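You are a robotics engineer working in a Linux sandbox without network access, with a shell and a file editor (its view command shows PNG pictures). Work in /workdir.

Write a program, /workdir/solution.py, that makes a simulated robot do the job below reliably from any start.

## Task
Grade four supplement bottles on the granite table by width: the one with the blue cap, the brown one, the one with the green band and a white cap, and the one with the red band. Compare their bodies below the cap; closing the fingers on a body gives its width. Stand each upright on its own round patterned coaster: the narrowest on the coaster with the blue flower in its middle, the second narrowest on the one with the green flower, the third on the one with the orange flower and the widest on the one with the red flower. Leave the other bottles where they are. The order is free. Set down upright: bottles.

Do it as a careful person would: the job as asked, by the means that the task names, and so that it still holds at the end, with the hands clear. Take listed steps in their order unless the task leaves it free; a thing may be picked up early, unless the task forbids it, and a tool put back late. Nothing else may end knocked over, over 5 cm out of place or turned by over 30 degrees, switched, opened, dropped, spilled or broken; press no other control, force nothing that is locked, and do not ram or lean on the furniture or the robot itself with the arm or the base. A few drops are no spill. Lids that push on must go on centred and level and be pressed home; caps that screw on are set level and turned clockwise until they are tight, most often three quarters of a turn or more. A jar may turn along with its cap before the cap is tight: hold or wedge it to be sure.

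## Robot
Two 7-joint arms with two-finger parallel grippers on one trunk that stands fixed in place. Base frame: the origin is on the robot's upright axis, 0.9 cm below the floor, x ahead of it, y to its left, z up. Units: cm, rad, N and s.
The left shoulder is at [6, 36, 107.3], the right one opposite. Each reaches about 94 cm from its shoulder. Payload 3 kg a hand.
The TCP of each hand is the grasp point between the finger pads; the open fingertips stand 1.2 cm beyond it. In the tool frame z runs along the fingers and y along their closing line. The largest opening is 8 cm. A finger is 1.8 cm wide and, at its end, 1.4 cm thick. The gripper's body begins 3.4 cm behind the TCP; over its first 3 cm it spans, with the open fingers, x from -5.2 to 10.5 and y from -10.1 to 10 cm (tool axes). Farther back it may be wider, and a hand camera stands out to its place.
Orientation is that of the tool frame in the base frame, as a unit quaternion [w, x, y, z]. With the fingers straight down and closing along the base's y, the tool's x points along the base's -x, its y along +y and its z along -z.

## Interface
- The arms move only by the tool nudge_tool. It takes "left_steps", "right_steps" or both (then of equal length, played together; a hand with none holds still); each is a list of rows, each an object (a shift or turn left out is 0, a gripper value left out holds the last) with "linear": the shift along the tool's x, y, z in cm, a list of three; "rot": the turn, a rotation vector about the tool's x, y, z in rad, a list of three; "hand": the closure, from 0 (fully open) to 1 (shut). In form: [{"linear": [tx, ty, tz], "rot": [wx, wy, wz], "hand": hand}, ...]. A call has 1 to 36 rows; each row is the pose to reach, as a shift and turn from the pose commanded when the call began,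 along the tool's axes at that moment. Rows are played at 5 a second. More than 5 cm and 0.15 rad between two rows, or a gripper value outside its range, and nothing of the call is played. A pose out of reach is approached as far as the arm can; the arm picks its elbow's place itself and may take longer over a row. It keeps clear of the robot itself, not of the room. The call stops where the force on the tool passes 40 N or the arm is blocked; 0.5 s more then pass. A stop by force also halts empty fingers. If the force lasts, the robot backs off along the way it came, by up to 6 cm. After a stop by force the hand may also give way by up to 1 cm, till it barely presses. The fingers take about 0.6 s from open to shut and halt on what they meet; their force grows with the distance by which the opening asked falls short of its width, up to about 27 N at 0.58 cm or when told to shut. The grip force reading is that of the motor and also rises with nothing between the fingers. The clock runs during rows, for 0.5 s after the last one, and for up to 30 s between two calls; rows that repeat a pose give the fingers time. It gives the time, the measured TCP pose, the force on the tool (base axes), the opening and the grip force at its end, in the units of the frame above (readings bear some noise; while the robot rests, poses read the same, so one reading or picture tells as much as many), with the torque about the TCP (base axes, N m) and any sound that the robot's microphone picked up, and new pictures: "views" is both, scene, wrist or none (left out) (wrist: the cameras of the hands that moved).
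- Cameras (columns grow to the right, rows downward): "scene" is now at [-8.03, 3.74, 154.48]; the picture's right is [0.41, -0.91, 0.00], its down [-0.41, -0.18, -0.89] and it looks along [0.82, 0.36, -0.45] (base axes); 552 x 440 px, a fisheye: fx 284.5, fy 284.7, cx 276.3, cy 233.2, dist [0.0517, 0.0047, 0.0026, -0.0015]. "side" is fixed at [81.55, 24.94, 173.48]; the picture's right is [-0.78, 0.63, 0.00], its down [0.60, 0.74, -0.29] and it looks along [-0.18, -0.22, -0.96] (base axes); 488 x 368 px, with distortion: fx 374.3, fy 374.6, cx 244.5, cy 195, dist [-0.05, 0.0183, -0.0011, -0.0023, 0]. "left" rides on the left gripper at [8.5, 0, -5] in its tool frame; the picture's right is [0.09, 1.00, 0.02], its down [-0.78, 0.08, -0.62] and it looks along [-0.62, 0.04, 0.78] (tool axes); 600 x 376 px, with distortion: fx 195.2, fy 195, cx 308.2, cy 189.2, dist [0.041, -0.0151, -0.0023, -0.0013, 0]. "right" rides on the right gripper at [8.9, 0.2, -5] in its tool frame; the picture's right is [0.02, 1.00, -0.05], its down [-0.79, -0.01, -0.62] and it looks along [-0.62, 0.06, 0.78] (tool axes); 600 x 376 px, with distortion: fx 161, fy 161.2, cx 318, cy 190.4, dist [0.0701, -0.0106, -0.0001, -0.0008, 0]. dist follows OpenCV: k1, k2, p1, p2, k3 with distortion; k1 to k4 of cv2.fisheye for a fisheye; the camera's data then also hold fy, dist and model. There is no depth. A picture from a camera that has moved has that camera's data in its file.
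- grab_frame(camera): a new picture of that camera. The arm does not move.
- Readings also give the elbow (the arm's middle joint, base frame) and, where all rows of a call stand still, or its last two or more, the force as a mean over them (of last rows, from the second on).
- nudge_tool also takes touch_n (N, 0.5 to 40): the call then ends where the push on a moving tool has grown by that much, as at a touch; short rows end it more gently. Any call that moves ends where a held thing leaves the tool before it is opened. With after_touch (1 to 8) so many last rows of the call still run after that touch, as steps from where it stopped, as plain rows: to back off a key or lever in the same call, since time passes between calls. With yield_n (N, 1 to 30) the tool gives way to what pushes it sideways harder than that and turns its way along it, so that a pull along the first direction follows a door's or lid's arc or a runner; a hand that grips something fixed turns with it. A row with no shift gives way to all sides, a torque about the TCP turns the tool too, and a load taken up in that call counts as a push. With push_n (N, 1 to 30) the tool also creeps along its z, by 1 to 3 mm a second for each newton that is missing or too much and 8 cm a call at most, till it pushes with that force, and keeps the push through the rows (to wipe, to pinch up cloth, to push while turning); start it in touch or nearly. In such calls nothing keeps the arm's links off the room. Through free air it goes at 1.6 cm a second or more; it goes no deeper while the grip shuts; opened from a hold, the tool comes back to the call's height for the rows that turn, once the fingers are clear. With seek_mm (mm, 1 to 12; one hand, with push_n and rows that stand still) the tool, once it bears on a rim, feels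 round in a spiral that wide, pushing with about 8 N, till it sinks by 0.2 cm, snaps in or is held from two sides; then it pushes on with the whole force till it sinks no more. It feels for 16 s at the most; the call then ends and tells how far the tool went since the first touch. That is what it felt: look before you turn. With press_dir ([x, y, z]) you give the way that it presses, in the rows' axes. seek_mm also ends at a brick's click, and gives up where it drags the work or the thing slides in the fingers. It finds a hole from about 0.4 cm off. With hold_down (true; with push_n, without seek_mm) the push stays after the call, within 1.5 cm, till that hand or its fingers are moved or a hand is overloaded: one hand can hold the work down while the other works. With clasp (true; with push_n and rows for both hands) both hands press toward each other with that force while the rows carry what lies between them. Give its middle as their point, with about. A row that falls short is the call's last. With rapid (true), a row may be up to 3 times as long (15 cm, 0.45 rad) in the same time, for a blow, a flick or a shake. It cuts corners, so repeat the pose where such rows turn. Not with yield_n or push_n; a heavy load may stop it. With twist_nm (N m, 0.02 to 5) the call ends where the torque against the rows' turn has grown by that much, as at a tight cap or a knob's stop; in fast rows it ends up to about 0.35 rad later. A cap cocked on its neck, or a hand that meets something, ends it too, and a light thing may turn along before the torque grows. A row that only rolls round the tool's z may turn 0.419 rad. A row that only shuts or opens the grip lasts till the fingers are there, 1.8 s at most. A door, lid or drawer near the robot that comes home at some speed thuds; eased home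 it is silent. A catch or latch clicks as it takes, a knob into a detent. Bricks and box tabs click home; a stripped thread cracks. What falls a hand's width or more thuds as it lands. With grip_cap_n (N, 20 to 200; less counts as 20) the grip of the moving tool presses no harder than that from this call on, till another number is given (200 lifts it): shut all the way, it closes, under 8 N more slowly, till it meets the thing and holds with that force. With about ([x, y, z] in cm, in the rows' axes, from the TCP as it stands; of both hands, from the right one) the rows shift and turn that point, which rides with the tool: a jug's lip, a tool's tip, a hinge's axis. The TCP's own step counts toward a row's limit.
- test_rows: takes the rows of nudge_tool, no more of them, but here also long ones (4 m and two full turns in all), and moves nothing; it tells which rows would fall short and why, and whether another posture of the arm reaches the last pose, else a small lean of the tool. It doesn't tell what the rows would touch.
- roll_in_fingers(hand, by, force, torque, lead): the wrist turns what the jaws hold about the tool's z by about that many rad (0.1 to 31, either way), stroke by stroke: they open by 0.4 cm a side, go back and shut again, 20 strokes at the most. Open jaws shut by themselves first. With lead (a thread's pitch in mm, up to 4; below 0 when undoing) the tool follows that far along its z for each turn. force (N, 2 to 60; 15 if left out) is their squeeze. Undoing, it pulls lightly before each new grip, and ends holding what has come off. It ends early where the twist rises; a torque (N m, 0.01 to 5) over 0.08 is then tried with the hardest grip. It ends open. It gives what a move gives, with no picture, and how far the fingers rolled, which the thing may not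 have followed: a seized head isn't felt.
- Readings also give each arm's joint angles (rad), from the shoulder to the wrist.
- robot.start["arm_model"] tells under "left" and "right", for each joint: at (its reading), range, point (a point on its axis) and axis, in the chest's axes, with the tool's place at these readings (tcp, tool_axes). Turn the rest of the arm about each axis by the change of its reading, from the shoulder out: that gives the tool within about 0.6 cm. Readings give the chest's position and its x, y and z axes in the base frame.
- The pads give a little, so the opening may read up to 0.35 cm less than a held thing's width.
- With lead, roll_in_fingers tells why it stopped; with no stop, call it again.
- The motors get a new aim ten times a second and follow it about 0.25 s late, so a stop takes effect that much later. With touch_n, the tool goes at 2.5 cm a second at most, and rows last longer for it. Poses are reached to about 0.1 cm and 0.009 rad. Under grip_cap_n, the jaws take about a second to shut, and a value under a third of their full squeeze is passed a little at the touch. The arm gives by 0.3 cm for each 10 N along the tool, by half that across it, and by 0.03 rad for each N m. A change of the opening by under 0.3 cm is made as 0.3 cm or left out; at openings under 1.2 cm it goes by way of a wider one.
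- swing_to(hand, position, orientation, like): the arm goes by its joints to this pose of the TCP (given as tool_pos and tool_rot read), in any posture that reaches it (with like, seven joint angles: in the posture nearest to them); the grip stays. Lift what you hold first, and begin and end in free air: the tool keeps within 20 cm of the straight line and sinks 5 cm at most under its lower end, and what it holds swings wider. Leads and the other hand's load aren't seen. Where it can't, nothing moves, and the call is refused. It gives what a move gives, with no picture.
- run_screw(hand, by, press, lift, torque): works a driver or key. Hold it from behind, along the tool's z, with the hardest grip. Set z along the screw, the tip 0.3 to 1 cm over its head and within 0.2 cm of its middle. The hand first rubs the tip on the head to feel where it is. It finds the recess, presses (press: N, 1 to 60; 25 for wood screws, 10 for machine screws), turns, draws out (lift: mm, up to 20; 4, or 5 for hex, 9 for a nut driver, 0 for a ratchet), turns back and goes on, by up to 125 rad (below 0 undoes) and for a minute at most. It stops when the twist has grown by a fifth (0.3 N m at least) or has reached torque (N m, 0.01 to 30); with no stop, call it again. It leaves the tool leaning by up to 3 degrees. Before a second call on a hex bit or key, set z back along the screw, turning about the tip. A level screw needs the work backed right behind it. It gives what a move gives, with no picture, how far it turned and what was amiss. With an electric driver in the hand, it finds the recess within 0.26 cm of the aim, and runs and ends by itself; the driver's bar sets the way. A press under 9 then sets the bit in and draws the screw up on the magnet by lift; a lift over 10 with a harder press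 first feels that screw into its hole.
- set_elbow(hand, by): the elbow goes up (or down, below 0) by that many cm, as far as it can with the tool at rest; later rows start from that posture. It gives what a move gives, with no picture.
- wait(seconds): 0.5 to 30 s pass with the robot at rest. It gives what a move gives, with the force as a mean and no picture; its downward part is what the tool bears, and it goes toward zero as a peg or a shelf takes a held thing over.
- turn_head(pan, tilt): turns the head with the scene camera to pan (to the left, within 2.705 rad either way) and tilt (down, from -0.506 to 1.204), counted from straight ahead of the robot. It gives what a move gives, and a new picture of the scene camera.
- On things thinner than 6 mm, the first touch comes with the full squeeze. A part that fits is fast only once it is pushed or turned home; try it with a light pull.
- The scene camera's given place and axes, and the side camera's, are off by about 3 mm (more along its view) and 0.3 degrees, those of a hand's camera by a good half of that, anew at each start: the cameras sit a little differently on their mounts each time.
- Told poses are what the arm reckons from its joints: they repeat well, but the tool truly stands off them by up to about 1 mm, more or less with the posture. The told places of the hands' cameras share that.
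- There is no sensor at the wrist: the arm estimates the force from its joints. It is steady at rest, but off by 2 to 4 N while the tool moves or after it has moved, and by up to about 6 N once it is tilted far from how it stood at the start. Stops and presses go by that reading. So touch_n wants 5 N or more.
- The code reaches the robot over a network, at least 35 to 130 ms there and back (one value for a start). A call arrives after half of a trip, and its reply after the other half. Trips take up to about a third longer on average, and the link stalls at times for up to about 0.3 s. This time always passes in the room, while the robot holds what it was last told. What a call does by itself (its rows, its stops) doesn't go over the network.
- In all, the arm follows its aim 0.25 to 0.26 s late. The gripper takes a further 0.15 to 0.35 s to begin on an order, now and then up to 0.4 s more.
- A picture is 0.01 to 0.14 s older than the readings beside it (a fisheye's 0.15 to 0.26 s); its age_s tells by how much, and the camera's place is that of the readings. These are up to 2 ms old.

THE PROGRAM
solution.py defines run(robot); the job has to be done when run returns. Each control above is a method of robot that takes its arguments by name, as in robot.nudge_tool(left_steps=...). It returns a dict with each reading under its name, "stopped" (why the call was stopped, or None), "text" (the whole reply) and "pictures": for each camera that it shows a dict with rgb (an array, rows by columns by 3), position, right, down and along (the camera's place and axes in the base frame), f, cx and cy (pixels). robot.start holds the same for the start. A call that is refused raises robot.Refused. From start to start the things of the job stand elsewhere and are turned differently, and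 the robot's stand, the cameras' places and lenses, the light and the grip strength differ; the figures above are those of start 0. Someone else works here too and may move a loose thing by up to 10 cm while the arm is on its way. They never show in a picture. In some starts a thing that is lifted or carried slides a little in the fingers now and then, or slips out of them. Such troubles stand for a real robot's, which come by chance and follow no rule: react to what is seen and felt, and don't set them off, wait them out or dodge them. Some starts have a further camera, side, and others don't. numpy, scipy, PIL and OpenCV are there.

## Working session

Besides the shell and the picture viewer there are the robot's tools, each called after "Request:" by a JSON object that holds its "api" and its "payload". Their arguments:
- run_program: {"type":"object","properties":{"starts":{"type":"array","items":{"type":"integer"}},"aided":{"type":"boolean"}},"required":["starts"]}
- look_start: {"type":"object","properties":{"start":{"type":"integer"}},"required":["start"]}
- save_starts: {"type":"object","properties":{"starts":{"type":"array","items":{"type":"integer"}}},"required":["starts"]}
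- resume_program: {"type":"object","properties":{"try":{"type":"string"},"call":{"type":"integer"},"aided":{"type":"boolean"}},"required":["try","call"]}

Start 0 reads:
t: 0.0
left_tool_pos: [59.13, 37.01, 105.47]
left_tool_rot: [-0.001, -0.001, 1.0, 0.0]
left_contact_force: [0.0, 0.0, 0.0]
left_ft_torque: [0.0, 0.0, 0.0]
left_finger_gap: 7.99
left_finger_force: 0.0
left_joint angles: [-0.019, -0.03, 0.0, 2.15, 0.0, 1.023, -0.017]
left_elbow: [13.31, 36.11, 139.07]
right_tool_pos: [57.84, -23.38, 107.87]
right_tool_rot: [-0.001, 0.0, 1.0, 0.0]
right_contact_force: [0.0, 0.0, 0.0]
right_ft_torque: [0.0, 0.0, 0.0]
right_finger_gap: 7.99
right_finger_force: 0.1
right_joint angles: [0.154, -0.045, 0.084, 2.103, 0.005, 1.086, 0.236]
right_elbow: [12.59, -34.28, 139.21]
chest position: [0.02, -0.01, 107.31]
chest axes: [[1.0, 0.0001, 0.0], [-0.0001, 1.0, 0.0], [0.0, 0.0, 1.0]]
head pan, tilt: [0.421, 0.466]
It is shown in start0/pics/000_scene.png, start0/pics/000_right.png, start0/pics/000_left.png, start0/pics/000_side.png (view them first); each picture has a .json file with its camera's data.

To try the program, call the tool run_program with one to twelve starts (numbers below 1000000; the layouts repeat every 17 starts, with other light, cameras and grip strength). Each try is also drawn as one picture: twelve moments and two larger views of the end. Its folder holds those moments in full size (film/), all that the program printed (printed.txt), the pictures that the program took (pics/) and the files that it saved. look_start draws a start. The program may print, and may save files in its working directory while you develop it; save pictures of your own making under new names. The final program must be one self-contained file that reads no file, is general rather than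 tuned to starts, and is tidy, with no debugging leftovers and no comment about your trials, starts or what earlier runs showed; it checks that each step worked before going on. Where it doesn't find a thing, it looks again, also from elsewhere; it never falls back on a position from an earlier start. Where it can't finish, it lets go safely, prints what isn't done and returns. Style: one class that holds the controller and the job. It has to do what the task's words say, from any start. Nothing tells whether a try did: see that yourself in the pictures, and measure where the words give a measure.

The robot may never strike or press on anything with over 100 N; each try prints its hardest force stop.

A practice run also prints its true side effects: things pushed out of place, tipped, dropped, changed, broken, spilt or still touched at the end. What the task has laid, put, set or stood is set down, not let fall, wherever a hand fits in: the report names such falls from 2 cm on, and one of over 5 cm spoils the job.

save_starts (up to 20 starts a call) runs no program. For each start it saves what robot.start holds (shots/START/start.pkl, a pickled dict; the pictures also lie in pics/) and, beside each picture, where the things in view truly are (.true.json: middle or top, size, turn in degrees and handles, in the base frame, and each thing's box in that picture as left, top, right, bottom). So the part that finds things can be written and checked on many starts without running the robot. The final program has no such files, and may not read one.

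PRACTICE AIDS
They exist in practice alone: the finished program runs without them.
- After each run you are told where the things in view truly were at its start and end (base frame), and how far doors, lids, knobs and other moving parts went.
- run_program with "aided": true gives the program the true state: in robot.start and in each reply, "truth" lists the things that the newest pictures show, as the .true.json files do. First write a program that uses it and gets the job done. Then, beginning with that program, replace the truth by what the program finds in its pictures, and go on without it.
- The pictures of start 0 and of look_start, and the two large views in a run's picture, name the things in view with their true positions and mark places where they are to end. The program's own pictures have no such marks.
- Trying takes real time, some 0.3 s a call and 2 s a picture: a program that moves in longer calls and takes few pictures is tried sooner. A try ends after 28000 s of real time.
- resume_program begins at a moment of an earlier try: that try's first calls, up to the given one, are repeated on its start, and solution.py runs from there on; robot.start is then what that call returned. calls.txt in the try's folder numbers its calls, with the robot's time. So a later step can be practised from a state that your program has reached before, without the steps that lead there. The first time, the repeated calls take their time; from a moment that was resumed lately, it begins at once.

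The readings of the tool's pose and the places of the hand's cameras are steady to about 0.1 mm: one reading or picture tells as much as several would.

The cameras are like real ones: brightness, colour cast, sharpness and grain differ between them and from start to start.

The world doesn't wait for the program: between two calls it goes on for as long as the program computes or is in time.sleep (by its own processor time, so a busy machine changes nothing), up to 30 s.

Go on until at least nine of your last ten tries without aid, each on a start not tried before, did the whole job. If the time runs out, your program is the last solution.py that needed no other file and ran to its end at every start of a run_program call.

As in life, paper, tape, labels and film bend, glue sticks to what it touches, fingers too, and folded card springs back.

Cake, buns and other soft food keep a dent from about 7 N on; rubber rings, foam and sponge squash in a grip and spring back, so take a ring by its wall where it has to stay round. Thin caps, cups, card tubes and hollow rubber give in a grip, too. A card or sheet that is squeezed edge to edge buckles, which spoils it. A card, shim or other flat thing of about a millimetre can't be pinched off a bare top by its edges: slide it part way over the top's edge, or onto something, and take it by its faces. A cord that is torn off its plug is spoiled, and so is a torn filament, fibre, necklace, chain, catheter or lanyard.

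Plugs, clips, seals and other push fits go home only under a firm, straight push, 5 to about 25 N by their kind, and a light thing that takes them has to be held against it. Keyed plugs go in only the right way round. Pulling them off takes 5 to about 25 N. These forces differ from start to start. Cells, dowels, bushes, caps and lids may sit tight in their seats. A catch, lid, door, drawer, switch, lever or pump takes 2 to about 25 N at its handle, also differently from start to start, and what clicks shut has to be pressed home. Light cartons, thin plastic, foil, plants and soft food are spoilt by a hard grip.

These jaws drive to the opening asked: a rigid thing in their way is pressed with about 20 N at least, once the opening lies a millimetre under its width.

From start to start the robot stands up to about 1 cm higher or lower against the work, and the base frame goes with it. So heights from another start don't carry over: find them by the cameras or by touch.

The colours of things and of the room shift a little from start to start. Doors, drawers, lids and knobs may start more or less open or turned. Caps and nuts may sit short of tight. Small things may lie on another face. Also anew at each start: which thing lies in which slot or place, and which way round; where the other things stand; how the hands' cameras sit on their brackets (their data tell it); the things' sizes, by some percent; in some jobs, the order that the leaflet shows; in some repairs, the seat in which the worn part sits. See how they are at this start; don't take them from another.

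```bash
cd /workdir; ls -R . | head -50; cat start0/pics/*.json
```

```text
.:
pics
start0

./pics:

./start0:
pics

./start0/pics:
000_left.json
000_left.png
000_right.json
000_right.png
000_scene.json
000_scene.png
000_side.json
000_side.png
{"position": [50.55, 37.03, 110.62], "right": [-0.0877, 0.996, -0.0148], "down": [0.7803, 0.078, 0.6206], "along": [0.6193, 0.0428, -0.784], "f": 195.2, "cx": 308.2, "cy": 189.2, "fy": 195.0, "dist": [0.041, -0.0151, -0.0023, -0.0013, 0], "model": "radial", "age_s": 0.026}{"position": [49.08, -23.07, 112.93], "right": [-0.025, 0.9983, 0.0536], "down": [0.787, -0.0134, 0.6168], "along": [0.6165, 0.0576, -0.7853], "f": 161.0, "cx": 318.0, "cy": 190.4, "fy": 161.2, "dist": [0.0701, -0.0106, -0.0001, -0.0008, 0], "model": "radial", "age_s": 0.029}{"position": [-8.03, 3.74, 154.48], "right": [0.4086, -0.9127, 0.0], "down": [-0.4107, -0.1838, -0.893], "along": [0.8151, 0.3649, -0.45], "f": 284.5, "cx": 276.3, "cy": 233.2, "fy": 284.7, "dist": [0.0517, 0.0047, 0.0026, -0.0015], "model": "fisheye", "age_s": 0.207}{"position": [81.55, 24.94, 173.48], "right": [-0.7769, 0.6296, 0.0], "down": [0.6027, 0.7438, -0.289], "along": [-0.182, -0.2246, -0.9573], "f": 374.3, "cx": 244.5, "cy": 195.0, "fy": 374.6, "dist": [-0.05, 0.0183, -0.0011, -0.0023, 0], "model": "radial", "age_s": 0.027}
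```

View /workdir/start0/pics/000_scene.png

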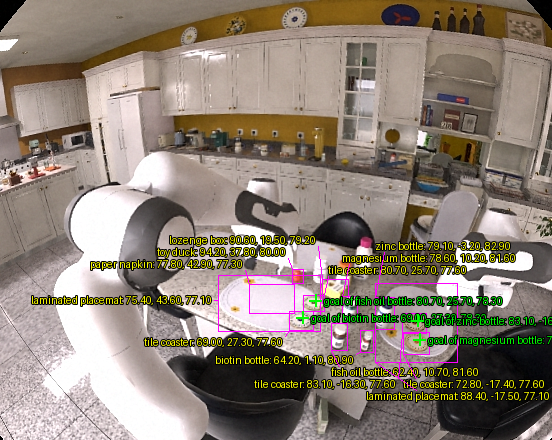

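View /workdir/start0/pics/000_right.png

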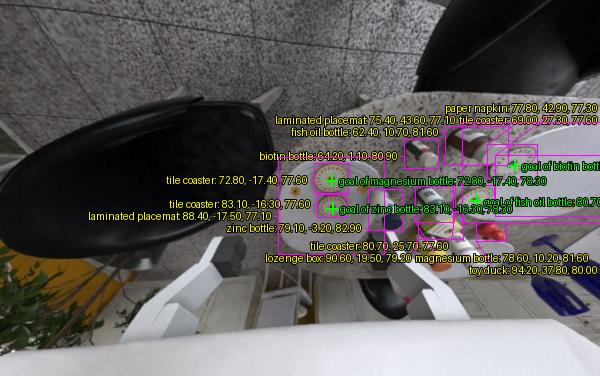

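View /workdir/start0/pics/000_left.png

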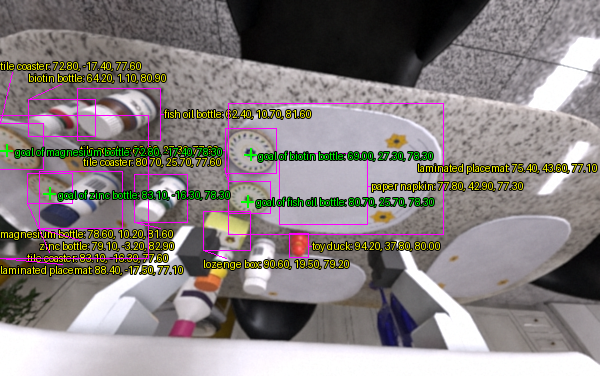

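View /workdir/start0/pics/000_side.png

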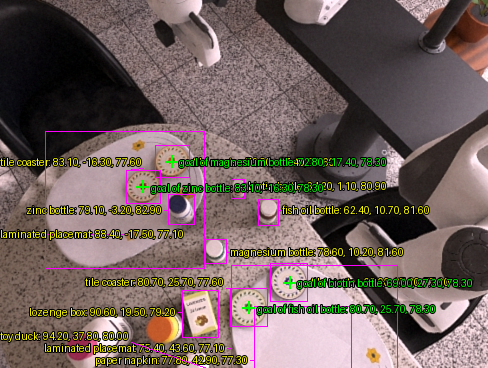

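Request:
{"api": "save_starts", "payload": {"starts": [0,1,2,3,4,5,6,7,8,9,10,11,12,13,14,15,16,17,18,19]}}

```text
shots/0: start.pkl, pics/000_scene.true.json, pics/000_right.true.json, pics/000_left.true.json, pics/000_side.true.json
shots/1: start.pkl, pics/000_scene.true.json, pics/000_right.true.json, pics/000_left.true.json, pics/000_side.true.json
shots/2: start.pkl, pics/000_scene.true.json, pics/000_right.true.json, pics/000_left.true.json, pics/000_side.true.json
shots/3: start.pkl, pics/000_scene.true.json, pics/000_right.true.json, pics/000_left.true.json, pics/000_side.true.json
shots/4: start.pkl, pics/000_scene.true.json, pics/000_right.true.json, pics/000_left.true.json, pics/000_side.true.json
shots/5: start.pkl, pics/000_scene.true.json, pics/000_right.true.json, pics/000_left.true.json, pics/000_side.true.json
shots/6: start.pkl, pics/000_scene.true.json, pics/000_right.true.json, pics/000_left.true.json, pics/000_side.true.json
shots/7: start.pkl, pics/000_scene.true.json, pics/000_right.true.json, pics/000_left.true.json, pics/000_side.true.json
shots/8: start.pkl, pics/000_scene.true.json, pics/000_right.true.json, pics/000_left.true.json, pics/000_side.true.json
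shots/9: start.pkl, pics/000_scene.true.json, pics/000_right.true.json, pics/000_left.true.json, pics/000_side.true.json
shots/10: start.pkl, pics/000_scene.true.json, pics/000_right.true.json, pics/000_left.true.json, pics/000_side.true.json
shots/11: start.pkl, pics/000_scene.true.json, pics/000_right.true.json, pics/000_left.true.json, pics/000_side.true.json
shots/12: start.pkl, pics/000_scene.true.json, pics/000_right.true.json, pics/000_left.true.json, pics/000_side.true.json
shots/13: start.pkl, pics/000_scene.true.json, pics/000_right.true.json, pics/000_left.true.json, pics/000_side.true.json
shots/14: start.pkl, pics/000_scene.true.json, pics/000_right.true.json, pics/000_left.true.json, pics/000_side.true.json
shots/15: start.pkl, pics/000_scene.true.json, pics/000_right.true.json, pics/000_left.true.json, pics/000_side.true.json
shots/16: start.pkl, pics/000_scene.true.json, pics/000_right.true.json, pics/000_left.true.json, pics/000_side.true.json
shots/17: start.pkl, pics/000_scene.true.json, pics/000_right.true.json, pics/000_left.true.json, pics/000_side.true.json
shots/18: start.pkl, pics/000_scene.true.json, pics/000_right.true.json, pics/000_left.true.json, pics/000_side.true.json
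shots/19: start.pkl, pics/000_scene.true.json, pics/000_right.true.json, pics/000_left.true.json, pics/000_side.true.json
```

```bash
cd /workdir; ls -R shots/0; cat shots/0/pics/000_side.true.json; python3 -c "
import pickle
s=pickle.load(open('shots/0/start.pkl','rb'))
for k,v in s.items():
    if k=='pictures':
        for c,p in v.items(): print(c,{a:(b if a!='rgb' else b.shape) for a,b in p.items()})
    else: print(k,repr(v))
"; nproc; python3 -c "import cv2,scipy,numpy,sys;print(cv2.__version__,scipy.__version__,numpy.__version__,sys.version)"; pip list 2>/dev/null
```

```text
shots/0:
pics
start.pkl

shots/0/pics:
000_left.json
000_left.png
000_left.true.json
000_right.json
000_right.png
000_right.true.json
000_scene.json
000_scene.png
000_scene.true.json
000_side.json
000_side.png
000_side.true.json
{"time_s": 0.0, "things": [{"name": "biotin bottle", "centre": [64.2, 1.1, 80.9], "size": [3.2, 3.2, 8.0], "yaw": 158.0, "tilt": 0, "foot_top_z": [76.9, 84.9], "box": [231, 179, 244, 198]}, {"name": "tile coaster", "centre": [69.0, 27.3, 77.6], "size": [9.2, 9.1, 0.7], "yaw": 112.0, "tilt": 0, "foot_top_z": [77.3, 78.0], "box": [270, 263, 307, 301]}, {"name": "fish oil bottle", "centre": [62.4, 10.7, 81.6], "size": [4.6, 4.6, 9.5], "yaw": 179.0, "tilt": 0, "foot_top_z": [76.9, 86.4], "box": [258, 199, 278, 225]}, {"name": "tile coaster", "centre": [80.7, 25.7, 77.6], "size": [9.2, 9.0, 0.7], "yaw": -36.0, "tilt": 0, "foot_top_z": [77.3, 78.0], "box": [230, 288, 267, 326]}, {"name": "magnesium bottle", "centre": [78.6, 10.2, 81.6], "size": [4.8, 4.8, 9.4], "yaw": -165.0, "tilt": 0, "foot_top_z": [76.9, 86.3], "box": [205, 239, 226, 263]}, {"name": "tile coaster", "centre": [72.8, -17.4, 77.6], "size": [9.2, 9.0, 0.7], "yaw": -90.0, "tilt": 0, "foot_top_z": [77.3, 78.0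], "box": [155, 145, 189, 177]}, {"name": "zinc bottle", "centre": [79.1, -3.2, 82.9], "size": [5.2, 5.2, 11.2], "yaw": 128.0, "tilt": 0, "foot_top_z": [77.3, 88.5], "box": [168, 194, 194, 224]}, {"name": "tile coaster", "centre": [83.1, -16.3, 77.6], "size": [9.2, 9.1, 0.7], "yaw": 128.0, "tilt": 0, "foot_top_z": [77.3, 78.0], "box": [126, 170, 160, 203]}, {"name": "laminated placemat", "centre": [75.4, 43.6, 77.1], "size": [42.7, 31.5, 0.4], "yaw": -91.0, "tilt": 0, "foot_top_z": [76.9, 77.3], "box": [231, 265, 397, 394]}, {"name": "paper napkin", "centre": [77.8, 42.9, 77.3], "corners": [[72.2, 32.3, 77.3], [88.5, 37.3, 77.3], [83.5, 53.5, 77.3], [67.2, 48.6, 77.3]], "top_z": 77.3, "own_corners": [[83.5, 53.5, 77.3], [67.2, 48.6, 77.3], [72.2, 32.3, 77.3], [88.5, 37.3, 77.3]], "lies_open": 1.0, "box": [254, 306, 351, 394]}, {"name": "toy duck", "centre": [94.2, 37.8, 80.0], "size": [6.2, 5.0, 6.2], "yaw": -179.0, "tilt": 0, "foot_top_z": [76.9, 83.1], "box": [224, 374, 249, 394]}, {"name": "laminated placemat", "centre": [88.4, -17.5, 77.1], "size": [42.7, 31.5, 0.4], "yaw": -7.0, "tilt": 0, "foot_top_z": [76.9, 77.3], "box": [45, 131, 204, 268]}, {"name": "lozenge box", "centre": [90.6, 19.5, 79.2], "size": [5.8, 9.4, 4.6], "yaw": 159.0, "tilt": 0, "foot_top_z": [76.9, 81.4], "box": [182, 290, 218, 337]}]}stopped None
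text 't: 0.0\nleft_tool_pos: [59.13, 37.01, 105.47]\nleft_tool_rot: [-0.001, -0.001, 1.0, 0.0]\nleft_contact_force: [0.0, 0.0, 0.0]\nleft_ft_torque: [0.0, 0.0, 0.0]\nleft_finger_gap: 7.99\nleft_finger_force: 0.0\nleft_joint angles: [-0.019, -0.03, 0.0, 2.15, 0.0, 1.023, -0.017]\nleft_elbow: [13.31, 36.11, 139.07]\nright_tool_pos: [57.84, -23.38, 107.87]\nright_tool_rot: [-0.001, 0.0, 1.0, 0.0]\nright_contact_force: [0.0, 0.0, 0.0]\nright_ft_torque: [0.0, 0.0, 0.0]\nright_finger_gap: 7.99\nright_finger_force: 0.1\nright_joint angles: [0.154, -0.045, 0.084, 2.103, 0.005, 1.086, 0.236]\nright_elbow: [12.59, -34.28, 139.21]\nchest position: [0.02, -0.01, 107.31]\nchest axes: [[1.0, 0.0001, 0.0], [-0.0001, 1.0, 0.0], [0.0, 0.0, 1.0]]\nhead pan, tilt: [0.421, 0.466]'
t 0.0
left_tool_pos [59.13, 37.01, 105.47]
left_tool_rot [-0.001, -0.001, 1.0, 0.0]
left_contact_force [0.0, 0.0, 0.0]
left_ft_torque [0.0, 0.0, 0.0]
left_finger_gap 7.99
left_finger_force 0.0
left_joint angles [-0.019, -0.03, 0.0, 2.15, 0.0, 1.023, -0.017]
left_elbow [13.31, 36.11, 139.07]
right_tool_pos [57.84, -23.38, 107.87]
right_tool_rot [-0.001, 0.0, 1.0, 0.0]
right_contact_force [0.0, 0.0, 0.0]
right_ft_torque [0.0, 0.0, 0.0]
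right_finger_gap 7.99
right_finger_force 0.1
right_joint angles [0.154, -0.045, 0.084, 2.103, 0.005, 1.086, 0.236]
right_elbow [12.59, -34.28, 139.21]
chest position [0.02, -0.01, 107.31]
chest axes [[1.0, 0.0001, 0.0], [-0.0001, 1.0, 0.0], [0.0, 0.0, 1.0]]
head pan, tilt [0.421, 0.466]
scene {'position': array([ -8.03,   3.74, 154.48]), 'right': array([ 0.4086, -0.9127,  0.    ]), 'down': array([-0.4107, -0.1838, -0.893 ]), 'along': array([ 0.8151,  0.3649, -0.45  ]), 'f': 284.5, 'cx': 276.3, 'cy': 233.2, 'fy': 284.7, 'dist': array([ 0.0517,  0.0047,  0.0026, -0.0015]), 'model': 'fisheye', 'age_s': 0.207, 'rgb': (440, 552, 3)}
right {'position': array([ 49.08, -23.07, 112.93]), 'right': array([-0.025 ,  0.9983,  0.0536]), 'down': array([ 0.787 , -0.0134,  0.6168]), 'along': array([ 0.6165,  0.0576, -0.7853]), 'f': 161.0, 'cx': 318.0, 'cy': 190.4, 'fy': 161.2, 'dist': array([ 0.0701, -0.0106, -0.0001, -0.0008,  0.    ]), 'model': 'radial', 'age_s': 0.029, 'rgb': (376, 600, 3)}
left {'position': array([ 50.55,  37.03, 110.62]), 'right': array([-0.0877,  0.996 , -0.0148]), 'down': array([0.7803, 0.078 , 0.6206]), 'along': array([ 0.6193,  0.0428, -0.784 ]), 'f': 195.2, 'cx': 308.2, 'cy': 189.2, 'fy': 195.0, 'dist': array([ 0.041 , -0.0151, -0.0023, -0.0013,  0.    ]), 'model': 'radial', 'age_s': 0.026, 'rgb': (376, 600, 3)}
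side {'position': array([ 81.55,  24.94, 173.48]), 'right': array([-0.7769,  0.6296,  0.    ]), 'down': array([ 0.6027,  0.7438, -0.289 ]), 'along': array([-0.182 , -0.2246, -0.9573]), 'f': 374.3, 'cx': 244.5, 'cy': 195.0, 'fy': 374.6, 'dist': array([-0.05  ,  0.0183, -0.0011, -0.0023,  0.    ]), 'model': 'radial', 'age_s': 0.027, 'rgb': (368, 488, 3)}
arm_model {'left': {'at': [-0.01937, -0.03037, 0.00017, 2.14955, 0.0, 1.02346, -0.01798], 'range': [[-2.86234, 2.86234], [-1.72788, 1.72788], [-2.86234, 2.86234], [0.10472, 3.03687], [-2.86234, 2.86234], [-0.57596, 3.12414], [-3.64774, 2.07694]], 'point': [[6.0, 36.0, 0.0], [6.0, 36.0, 0.0], [5.04, 35.98, 31.59], [13.28, 36.14, 31.84], [50.35, 36.85, 18.86], [50.35, 36.85, 18.86], [59.14, 37.02, 8.16]], 'axis': [[0.0, 0.0, -1.0], [-0.0194, 0.9998, 0.0], [0.0304, 0.0006, -0.9995], [-0.0192, 0.9998, 0.0], [-0.8533, -0.0164, 0.5212], [-0.0192, 0.9998, 0.0], [0.001, 0.0, 1.0]], 'slides': [False, False, False, False, False, False, False], 'tcp': [59.13, 37.02, -1.84], 'tool_axes': [[-1.0, -0.0013, 0.001], [-0.0013, 1.0, 0.0], [-0.001, 0.0, -1.0]]}, 'right': {'at': [0.15411, -0.04608, 0.08343, 2.10347, 0.00454, 1.08542, 0.23527], 'range': [[-2.86234, 2.86234], [-1.72788, 1.72788], [-2.86234, 2.86234], [0.10472, 3.03687], [-2.86234, 2.86234], [-0.57596, 3.12414], [-3.64774, 2.07694]], 'point': [[6.0, -36.0, 0.0], [6.0, -36.0, 0.0], [4.56, -36.22, 31.57], [12.57, -34.28, 31.95], [49.32, -25.43, 21.28], [49.32, -25.43, 21.28], [57.86, -23.38, 10.56]], 'axis': [[0.0, 0.0, 1.0], [-0.1535, 0.9881, 0.0], [-0.0456, -0.0071, 0.9989], [-0.2353, 0.9719, -0.0038], [0.8595, 0.2062, -0.4678], [-0.2332, 0.9724, 0.0002], [-0.0014, -0.0002, -1.0]], 'slides': [False, False, False, False, False, False, False], 'tcp': [57.85, -23.38, 0.56], 'tool_axes':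 [[-1.0, 0.0, 0.0014], [0.0, 1.0, -0.0002], [-0.0014, -0.0002, -1.0]]}}
2
4.12.0 1.16.1 2.3.5 3.13.15 (main, Aug  5 2026, 12:25:43) [GCC 15.3.0]
```

```bash
cd /workdir; cat > tr.py <<'E'
import json,glob,pickle
def truth(s):
    d={}
    for f in glob.glob(f'shots/{s}/pics/*.true.json'):
        for t in json.load(open(f))['things']:
            d[(t['name'],tuple(t['centre']))]=t
    return list(d.values())
if __name__=='__main__':
  for s in range(20):
    st=pickle.load(open(f'shots/{s}/start.pkl','rb'))
    print('==',s,st['left_tool_pos'],st['right_tool_pos'],st['head pan, tilt'],st['pictures'].get('side',{}).get('position'), [ (c,p['f'],p['rgb'].shape) for c,p in st['pictures'].items()])
    for t in sorted(truth(s),key=lambda t:t['name']):
        print('  ',t['name'],t['centre'],t.get('size'),t.get('yaw'),t.get('foot_top_z'))
E
python3 tr.py | head -130
```

```text
== 0 [59.13, 37.01, 105.47] [57.84, -23.38, 107.87] [0.421, 0.466] [ 81.55  24.94 173.48] [('scene', 284.5, (440, 552, 3)), ('right', 161.0, (376, 600, 3)), ('left', 195.2, (376, 600, 3)), ('side', 374.3, (368, 488, 3))]
   biotin bottle [64.2, 1.1, 80.9] [3.2, 3.2, 8.0] 158.0 [76.9, 84.9]
   fish oil bottle [62.4, 10.7, 81.6] [4.6, 4.6, 9.5] 179.0 [76.9, 86.4]
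   laminated placemat [75.4, 43.6, 77.1] [42.7, 31.5, 0.4] -91.0 [76.9, 77.3]
   laminated placemat [88.4, -17.5, 77.1] [42.7, 31.5, 0.4] -7.0 [76.9, 77.3]
   lozenge box [90.6, 19.5, 79.2] [5.8, 9.4, 4.6] 159.0 [76.9, 81.4]
   magnesium bottle [78.6, 10.2, 81.6] [4.8, 4.8, 9.4] -165.0 [76.9, 86.3]
   paper napkin [77.8, 42.9, 77.3] None None None
   tile coaster [69.0, 27.3, 77.6] [9.2, 9.1, 0.7] 112.0 [77.3, 78.0]
   tile coaster [80.7, 25.7, 77.6] [9.2, 9.0, 0.7] -36.0 [77.3, 78.0]
   tile coaster [72.8, -17.4, 77.6] [9.2, 9.0, 0.7] -90.0 [77.3, 78.0]
   tile coaster [83.1, -16.3, 77.6] [9.2, 9.1, 0.7] 128.0 [77.3, 78.0]
   toy duck [94.2, 37.8, 80.0] [6.2, 5.0, 6.2] -179.0 [76.9, 83.1]
   zinc bottle [79.1, -3.2, 82.9] [5.2, 5.2, 11.2] 128.0 [77.3, 88.5]
== 1 [52.29, 31.72, 109.34] [60.45, -13.13, 109.17] [0.435, 0.74] [ 75.5  -12.1  172.93] [('scene', 256.8, (440, 552, 3)), ('right', 171.3, (376, 600, 3)), ('left', 163.8, (376, 600, 3)), ('side', 418.5, (368, 488, 3))]
   biotin bottle [62.8, 6.6, 80.4] [3.2, 3.2, 8.0] 171.0 [76.4, 84.4]
   fish oil bottle [63.8, 16.0, 81.2] [4.6, 4.6, 9.5] 175.0 [76.4, 85.9]
   laminated placemat [86.9, -10.0, 76.6] [43.3, 32.2, 0.4] 3.0 [76.4, 76.8]
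   laminated placemat [75.4, 49.4, 76.6] [43.3, 32.2, 0.4] -93.0 [76.4, 76.8]
   magnesium bottle [76.2, 14.7, 81.1] [4.8, 4.8, 9.4] 166.0 [76.4, 85.8]
   paper napkin [77.8, 48.6, 76.8] None None None
   tile coaster [66.9, 31.9, 77.1] [9.2, 9.1, 0.7] -140.0 [76.8, 77.5]
   tile coaster [80.1, 31.0, 77.1] [9.2, 9.0, 0.7] 107.0 [76.8, 77.5]
   tile coaster [71.9, -12.4, 77.1] [9.2, 9.0, 0.7] 163.0 [76.8, 77.5]
   tile coaster [83.5, -11.1, 77.1] [9.2, 9.1, 0.7] 166.0 [76.8, 77.5]
   zinc bottle [72.9, 1.1, 82.4] [5.2, 5.2, 11.2] 39.0 [76.8, 88.0]
== 2 [44.75, 32.78, 108.13] [58.77, -2.78, 108.4] [0.101, 1.107] [ 88.51  18.09 173.21] [('scene', 277.9, (440, 552, 3)), ('right', 148.9, (376, 600, 3)), ('left', 210.0, (376, 600, 3)), ('side', 479.4, (368, 488, 3))]
   biotin bottle [69.6, 19.4, 80.8] [3.2, 3.2, 8.0] -56.0 [76.8, 84.8]
   fish oil bottle [64.8, 11.3, 81.6] [4.6, 4.6, 9.5] 156.0 [76.8, 86.4]
   laminated placemat [88.9, -0.6, 77.0] [43.8, 30.1, 0.4] -11.0 [76.8, 77.2]
   magnesium bottle [64.1, 24.6, 81.5] [4.8, 4.8, 9.4] -121.0 [76.8, 86.2]
   tile coaster [66.2, 40.9, 77.6] [9.2, 9.1, 0.7] 174.0 [77.2, 77.9]
   tile coaster [78.6, 42.3, 77.6] [9.2, 9.0, 0.7] 33.0 [77.2, 77.9]
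   tile coaster [73.1, 2.0, 77.6] [9.2, 9.0, 0.7] -64.0 [77.2, 77.9]
   tile coaster [85.6, 1.1, 77.6] [9.2, 9.1, 0.7] 125.0 [77.2, 77.9]
   zinc bottle [76.4, 10.8, 82.8] [5.2, 5.2, 11.2] -146.0 [77.2, 88.4]
== 3 [55.47, 38.14, 108.53] [56.64, -13.21, 104.19] [0.002, 0.808] [ 86.3   11.41 174.04] [('scene', 262.7, (440, 552, 3)), ('right', 155.9, (376, 600, 3)), ('left', 158.5, (376, 600, 3)), ('side', 487.2, (368, 488, 3))]
   biotin bottle [87.2, 6.7, 79.3] [3.2, 3.2, 8.0] -52.0 [75.3, 83.3]
   fish oil bottle [62.1, 8.6, 80.1] [4.6, 4.6, 9.5] -115.0 [75.3, 84.9]
   laminated placemat [78.3, 49.4, 75.5] [44.6, 31.8, 0.4] -94.0 [75.3, 75.7]
   laminated placemat [90.1, -13.0, 75.5] [44.6, 31.8, 0.4] -1.0 [75.3, 75.7]
   magnesium bottle [70.6, 19.2, 80.0] [4.8, 4.8, 9.4] 170.0 [75.3, 84.7]
   paper napkin [80.7, 48.6, 75.8] None None None
   tile coaster [69.1, 33.8, 76.1] [9.2, 9.1, 0.7] 177.0 [75.7, 76.4]
   tile coaster [81.4, 31.9, 76.1] [9.2, 9.0, 0.7] -80.0 [75.7, 76.4]
   tile coaster [74.3, -15.5, 76.1] [9.2, 9.0, 0.7] 55.0 [75.7, 76.4]
   tile coaster [86.7, -11.3, 76.1] [9.2, 9.1, 0.7] -102.0 [75.7, 76.4]
   zinc bottle [75.2, -2.0, 81.3] [5.2, 5.2, 11.2] 127.0 [75.7, 86.9]
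== 4 [38.25, 35.09, 102.24] [68.32, -4.47, 103.5] [0.62, 0.838] [ 45.63  30.97 171.95] [('scene', 265.1, (440, 552, 3)), ('right', 194.5, (376, 600, 3)), ('left', 168.0, (376, 600, 3)), ('side', 354.5, (368, 488, 3))]
   biotin bottle [70.4, 24.0, 80.3] [3.2, 3.2, 8.0] 127.0 [76.3, 84.3]
   fish oil bottle [64.5, 14.3, 81.1] [4.6, 4.6, 9.5] 7.0 [76.3, 85.9]
   laminated placemat [92.2, 2.2, 76.5] [42.8, 31.5, 0.4] 0.0 [76.3, 76.7]
   magnesium bottle [62.0, 22.5, 81.0] [4.8, 4.8, 9.4] -89.0 [76.3, 85.7]
   tile coaster [66.1, 39.4, 77.1] [9.2, 9.1, 0.7] -156.0 [76.7, 77.4]
   tile coaster [77.6, 42.0, 77.1] [9.2, 9.0, 0.7] 151.0 [76.7, 77.4]
   tile coaster [75.9, 0.2, 77.1] [9.2, 9.0, 0.7] -138.0 [76.7, 77.4]
   tile coaster [89.0, 3.4, 77.1] [9.2, 9.1, 0.7] 51.0 [76.7, 77.4]
   zinc bottle [92.9, 13.2, 82.3] [5.2, 5.2, 11.2] -97.0 [76.7, 87.9]
== 5 [45.72, 29.87, 101.06] [52.64, -17.6, 105.24] [0.553, 1.176] [ 64.32   4.46 176.96] [('scene', 270.2, (440, 552, 3)), ('right', 176.4, (376, 600, 3)), ('left', 229.7, (376, 600, 3)), ('side', 498.0, (368, 488, 3))]
   biotin bottle [67.9, 21.3, 80.4] [3.2, 3.2, 8.0] -52.0 [76.4, 84.4]
   fish oil bottle [75.4, 16.5, 81.2] [4.6, 4.6, 9.5] 47.0 [76.4, 86.0]
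   laminated placemat [73.1, 53.2, 76.6] [45.1, 32.3, 0.4] -86.0 [76.4, 76.8]
   magnesium bottle [65.4, 3.3, 81.1] [4.8, 4.8, 9.4] 83.0 [76.4, 85.8]
   paper napkin [75.6, 52.8, 76.8] None None None
   tile coaster [66.7, 36.2, 77.1] [9.2, 9.1, 0.7] -51.0 [76.8, 77.5]
   tile coaster [79.9, 35.8, 77.1] [9.2, 9.0, 0.7] -40.0 [76.8, 77.5]
   tile coaster [77.4, -9.3, 77.1] [9.2, 9.0, 0.7] -19.0 [76.8, 77.5]
   tile coaster [90.4, -5.2, 77.1] [9.2, 9.1, 0.7] 91.0 [76.8, 77.5]
   zinc bottle [80.4, 4.2, 82.4] [5.2, 5.2, 11.2] -176.0 [76.8, 88.0]
== 6 [57.47, 20.15, 109.05] [61.71, -19.6, 104.22] [0.159, 1.061] [ 76.78  -5.89 174.83] [('scene', 277.9, (440, 552, 3)), ('right', 152.9, (376, 600, 3)), ('left', 201.8, (376, 600, 3)), ('side', 335.3, (368, 488, 3))]
   biotin bottle [70.1, 1.3, 80.3] [3.2, 3.2, 8.0] -111.0 [76.3, 84.3]
   fish oil bottle [84.2, 6.6, 81.1] [4.6, 4.6, 9.5] -5.0 [76.3, 85.8]
   laminated placemat [95.5, -20.9, 76.5] [44.2, 31.1, 0.4] 2.0 [76.3, 76.7]
   magnesium bottle [69.5, 9.0, 81.0] [4.8, 4.8, 9.4] -142.0 [76.3, 85.7]
   tile coaster [73.6, 25.4, 77.0] [9.2, 9.1, 0.7] -52.0 [76.7, 77.4]
   tile coaster [85.8, 23.3, 77.0] [9.2, 9.0, 0.7] 3.0 [76.7, 77.4]
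   tile coaster [78.5, -22.6, 77.0] [9.2, 9.0, 0.7] 132.0 [76.7, 77.4]
   tile coaster [92.8, -20.6, 77.0] [9.2, 9.1, 0.7] -45.0 [76.7, 77.4]
   zinc bottle [88.0, -9.1, 82.3] [5.2, 5.2, 11.2] 110.0 [76.7, 87.9]
== 7 [61.92, 25.89, 108.12] [58.59, -22.97, 109.34] [0.152, 0.59] [ 64.12 -25.94 170.65] [('scene', 267.7, (440, 552, 3)), ('right', 151.7, (376, 600, 3)), ('left', 175.2, (376, 600, 3)), ('side', 404.3, (368, 488, 3))]
   biotin bottle [70.0, 10.4, 80.1] [3.2, 3.2, 8.0] 58.0 [76.0, 84.1]
   fish oil bottle [80.7, 8.7, 80.8] [4.6, 4.6, 9.5] 20.0 [76.0, 85.6]
   laminated placemat [79.8, 44.0, 76.2] [43.8, 30.3, 0.4] -90.0 [76.0, 76.4]
   magnesium bottle [66.4, -1.3, 80.7] [4.8, 4.8, 9.4] 114.0 [76.0, 85.4]
   paper napkin [82.3, 43.4, 76.5] None None None
   tile coaster [71.9, 26.5, 76.8] [9.2, 9.1, 0.7] 7.0 [76.4, 77.1]
   tile coaster [83.9, 26.2, 76.8] [9.2, 9.0, 0.7] 117.0 [76.4, 77.1]
   tile coaster [79.1, -19.7, 76.8] [9.2, 9.0, 0.7] 168.0 [76.4, 77.1]
   tile coaster [92.9, -17.9, 76.8] [9.2, 9.1, 0.7] -179.0 [76.4, 77.1]
   zinc bottle [81.3, -8.9, 82.0] [5.2, 5.2, 11.2] -24.0 [76.4, 87.6]
== 8 [64.22, 23.9, 109.1] [54.79, -21.83, 107.36] [-0.375, 0.527] [ 80.19   8.74 172.06] [('scene', 256.6, (440, 552, 3)), ('right', 220.8, (376, 600, 3)), ('left', 204.8, (376, 600, 3)), ('side', 488.9, (368, 488, 3))]
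   biotin bottle [76.2, 8.6, 79.5] [3.2, 3.2, 8.0] -166.0 [75.5, 83.5]
   calcium bottle [96.4, 29.0, 81.8] [6.2, 6.2, 12.5] 168.0 [75.5, 88.0]
   fish oil bottle [63.0, 10.0, 80.3] [4.6, 4.6, 9.5] 164.0 [75.5, 85.1]
   laminated placemat [75.4, 42.9, 75.7] [42.7, 31.3, 0.4] -92.0 [75.5, 75.9]
   lozenge box [88.2, 11.9, 77.7] [5.4, 8.8, 4.3] 147.0 [75.5, 79.9]
   magnesium bottle [63.7, -1.7, 80.2] [4.8, 4.8, 9.4] 169.0 [75.5, 84.9]
   paper napkin [77.8, 42.2, 75.9] None None None
   tile coaster [66.4, 26.8, 76.3] [9.2, 9.1, 0.7] 65.0 [75.9, 76.6]
   tile coaster [79.9, 24.5, 76.3] [9.2, 9.0, 0.7] -2.0 [75.9, 76.6]
   tile coaster [73.6, -18.4, 76.3] [9.2, 9.0, 0.7] -57.0 [75.9, 76.6]
   tile coaster [86.2, -15.0, 76.3] [9.2, 9.1, 0.7] 159.0 [75.9, 76.6]
   vitamin c bottle [97.5, 16.2, 81.8] [6.6, 6.6, 12.5] -173.0 [75.5, 88.0]
   zinc bottle [78.4, -5.3, 81.5] [5.2, 5.2, 11.2] -132.0 [75.9, 87.1]
== 9 [63.77, 21.92, 106.08] [52.22, -24.81, 102.21] [-0.276, 0.428] [ 72.05  -6.03 176.99] [('scene', 255.3, (440, 552, 3)), ('right', 176.4, (376, 600, 3)), ('left', 192.5, (376, 600, 3)), ('side', 388.3, (368, 488, 3))]
   biotin bottle [77.6, 5.6, 79.8] [3.2, 3.2, 8.0] 176.0 [75.8, 83.8]
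   calcium bottle [98.3, 25.9, 82.0] [6.2, 6.2, 12.5] -148.0 [75.8, 88.3]
   fish oil bottle [65.8, 9.8, 80.5] [4.6, 4.6, 9.5] 175.0 [75.8, 85.3]
   laminated placemat [77.8, 39.6, 76.0] [44.3, 31.2, 0.4] -94.0 [75.8, 76.2]
   lozenge box [91.7, 13.4, 77.9] [5.9, 9.7, 4.3] 174.0 [75.8, 80.0]
   magnesium bottle [62.4, -7.4, 80.5] [4.8, 4.8, 9.4] -172.0 [75.8, 85.2]
   paper napkin [80.2, 38.8, 76.2] None None None
   tile coaster [67.2, 23.1, 76.5] [9.2, 9.1, 0.7] 32.0 [76.2, 76.9]
   tile coaster [81.7, 22.1, 76.5] [9.2, 9.0, 0.7] 162.0 [76.2, 76.9]
   tile coaster [74.9, -26.2, 76.5] [9.2, 9.0, 0.7] -132.0 [76.2, 76.9]
   tile coaster [85.3, -20.4, 76.5] [9.2, 9.1, 0.7] 56.0 [76.2, 76.9]
   vitamin c bottle [98.8, 7.5, 82.0] [6.6, 6.6, 12.5] 141.0 [75.8, 88.3]
   zinc bottle [75.6, -11.7, 81.7] [5.2, 5.2, 11.2] -6.0 [76.1, 87.4]
== 10 [60.55, 26.38, 107.94] [47.89, -26.34, 105.93] [0.244, 0.923] [ 39.45 -15.13 172.41] [('scene', 284.9, (440, 552, 3)), ('right', 165.7, (376, 600, 3)), ('left', 186.0, (376, 600, 3)), ('side', 456.0, (368, 488, 3))]
   biotin bottle [59.8, -1.8, 79.9] [3.2, 3.2, 8.0] -134.0 [75.9, 83.9]
   calcium bottle [94.2, 21.7, 82.2] [6.2, 6.2, 12.5] -174.0 [75.9, 88.4]
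   fish oil bottle [83.3, -1.1, 80.7] [4.6, 4.6, 9.5] 96.0 [75.9, 85.4]
   laminated placemat [74.6, 38.3, 76.1] [42.4, 31.6, 0.4] -94.0 [75.9, 76.3]
   lozenge box [87.1, 9.7, 78.2] [5.8, 9.5, 4.6] -178.0 [75.9, 80.5]
   magnesium bottle [65.4, 8.3, 80.6] [4.8, 4.8, 9.4] 147.0 [75.9, 85.3]
   paper napkin [77.0, 37.6, 76.3] None None None
   tile coaster [67.2, 21.9, 76.6] [9.2, 9.1, 0.7] -166.0 [76.3, 77.0]
   tile coaster [78.2, 19.0, 76.6] [9.2, 9.0, 0.7] 71.0 [76.3, 77.0]
   tile coaster [69.0, -24.2, 76.6] [9.2, 9.0, 0.7] -142.0 [76.3, 77.0]
   tile coaster [79.8, -21.9, 76.6] [9.2, 9.1, 0.7] 170.0 [76.3, 77.0]Exception ignored on flushing sys.stdout:
BrokenPipeError: [Errno 32] Broken pipe
```

```bash
cd /workdir; python3 -c "
from PIL import Image
for k in range(2):
  W=Image.new('RGB',(488*3,368*3))
  for i in range(9):
    W.paste(Image.open(f'shots/{k*9+i}/pics/000_side.png'),(i%3*488,i//3*368))
  W.save(f'm{k}.png')
"
```

```text
(no output)
```

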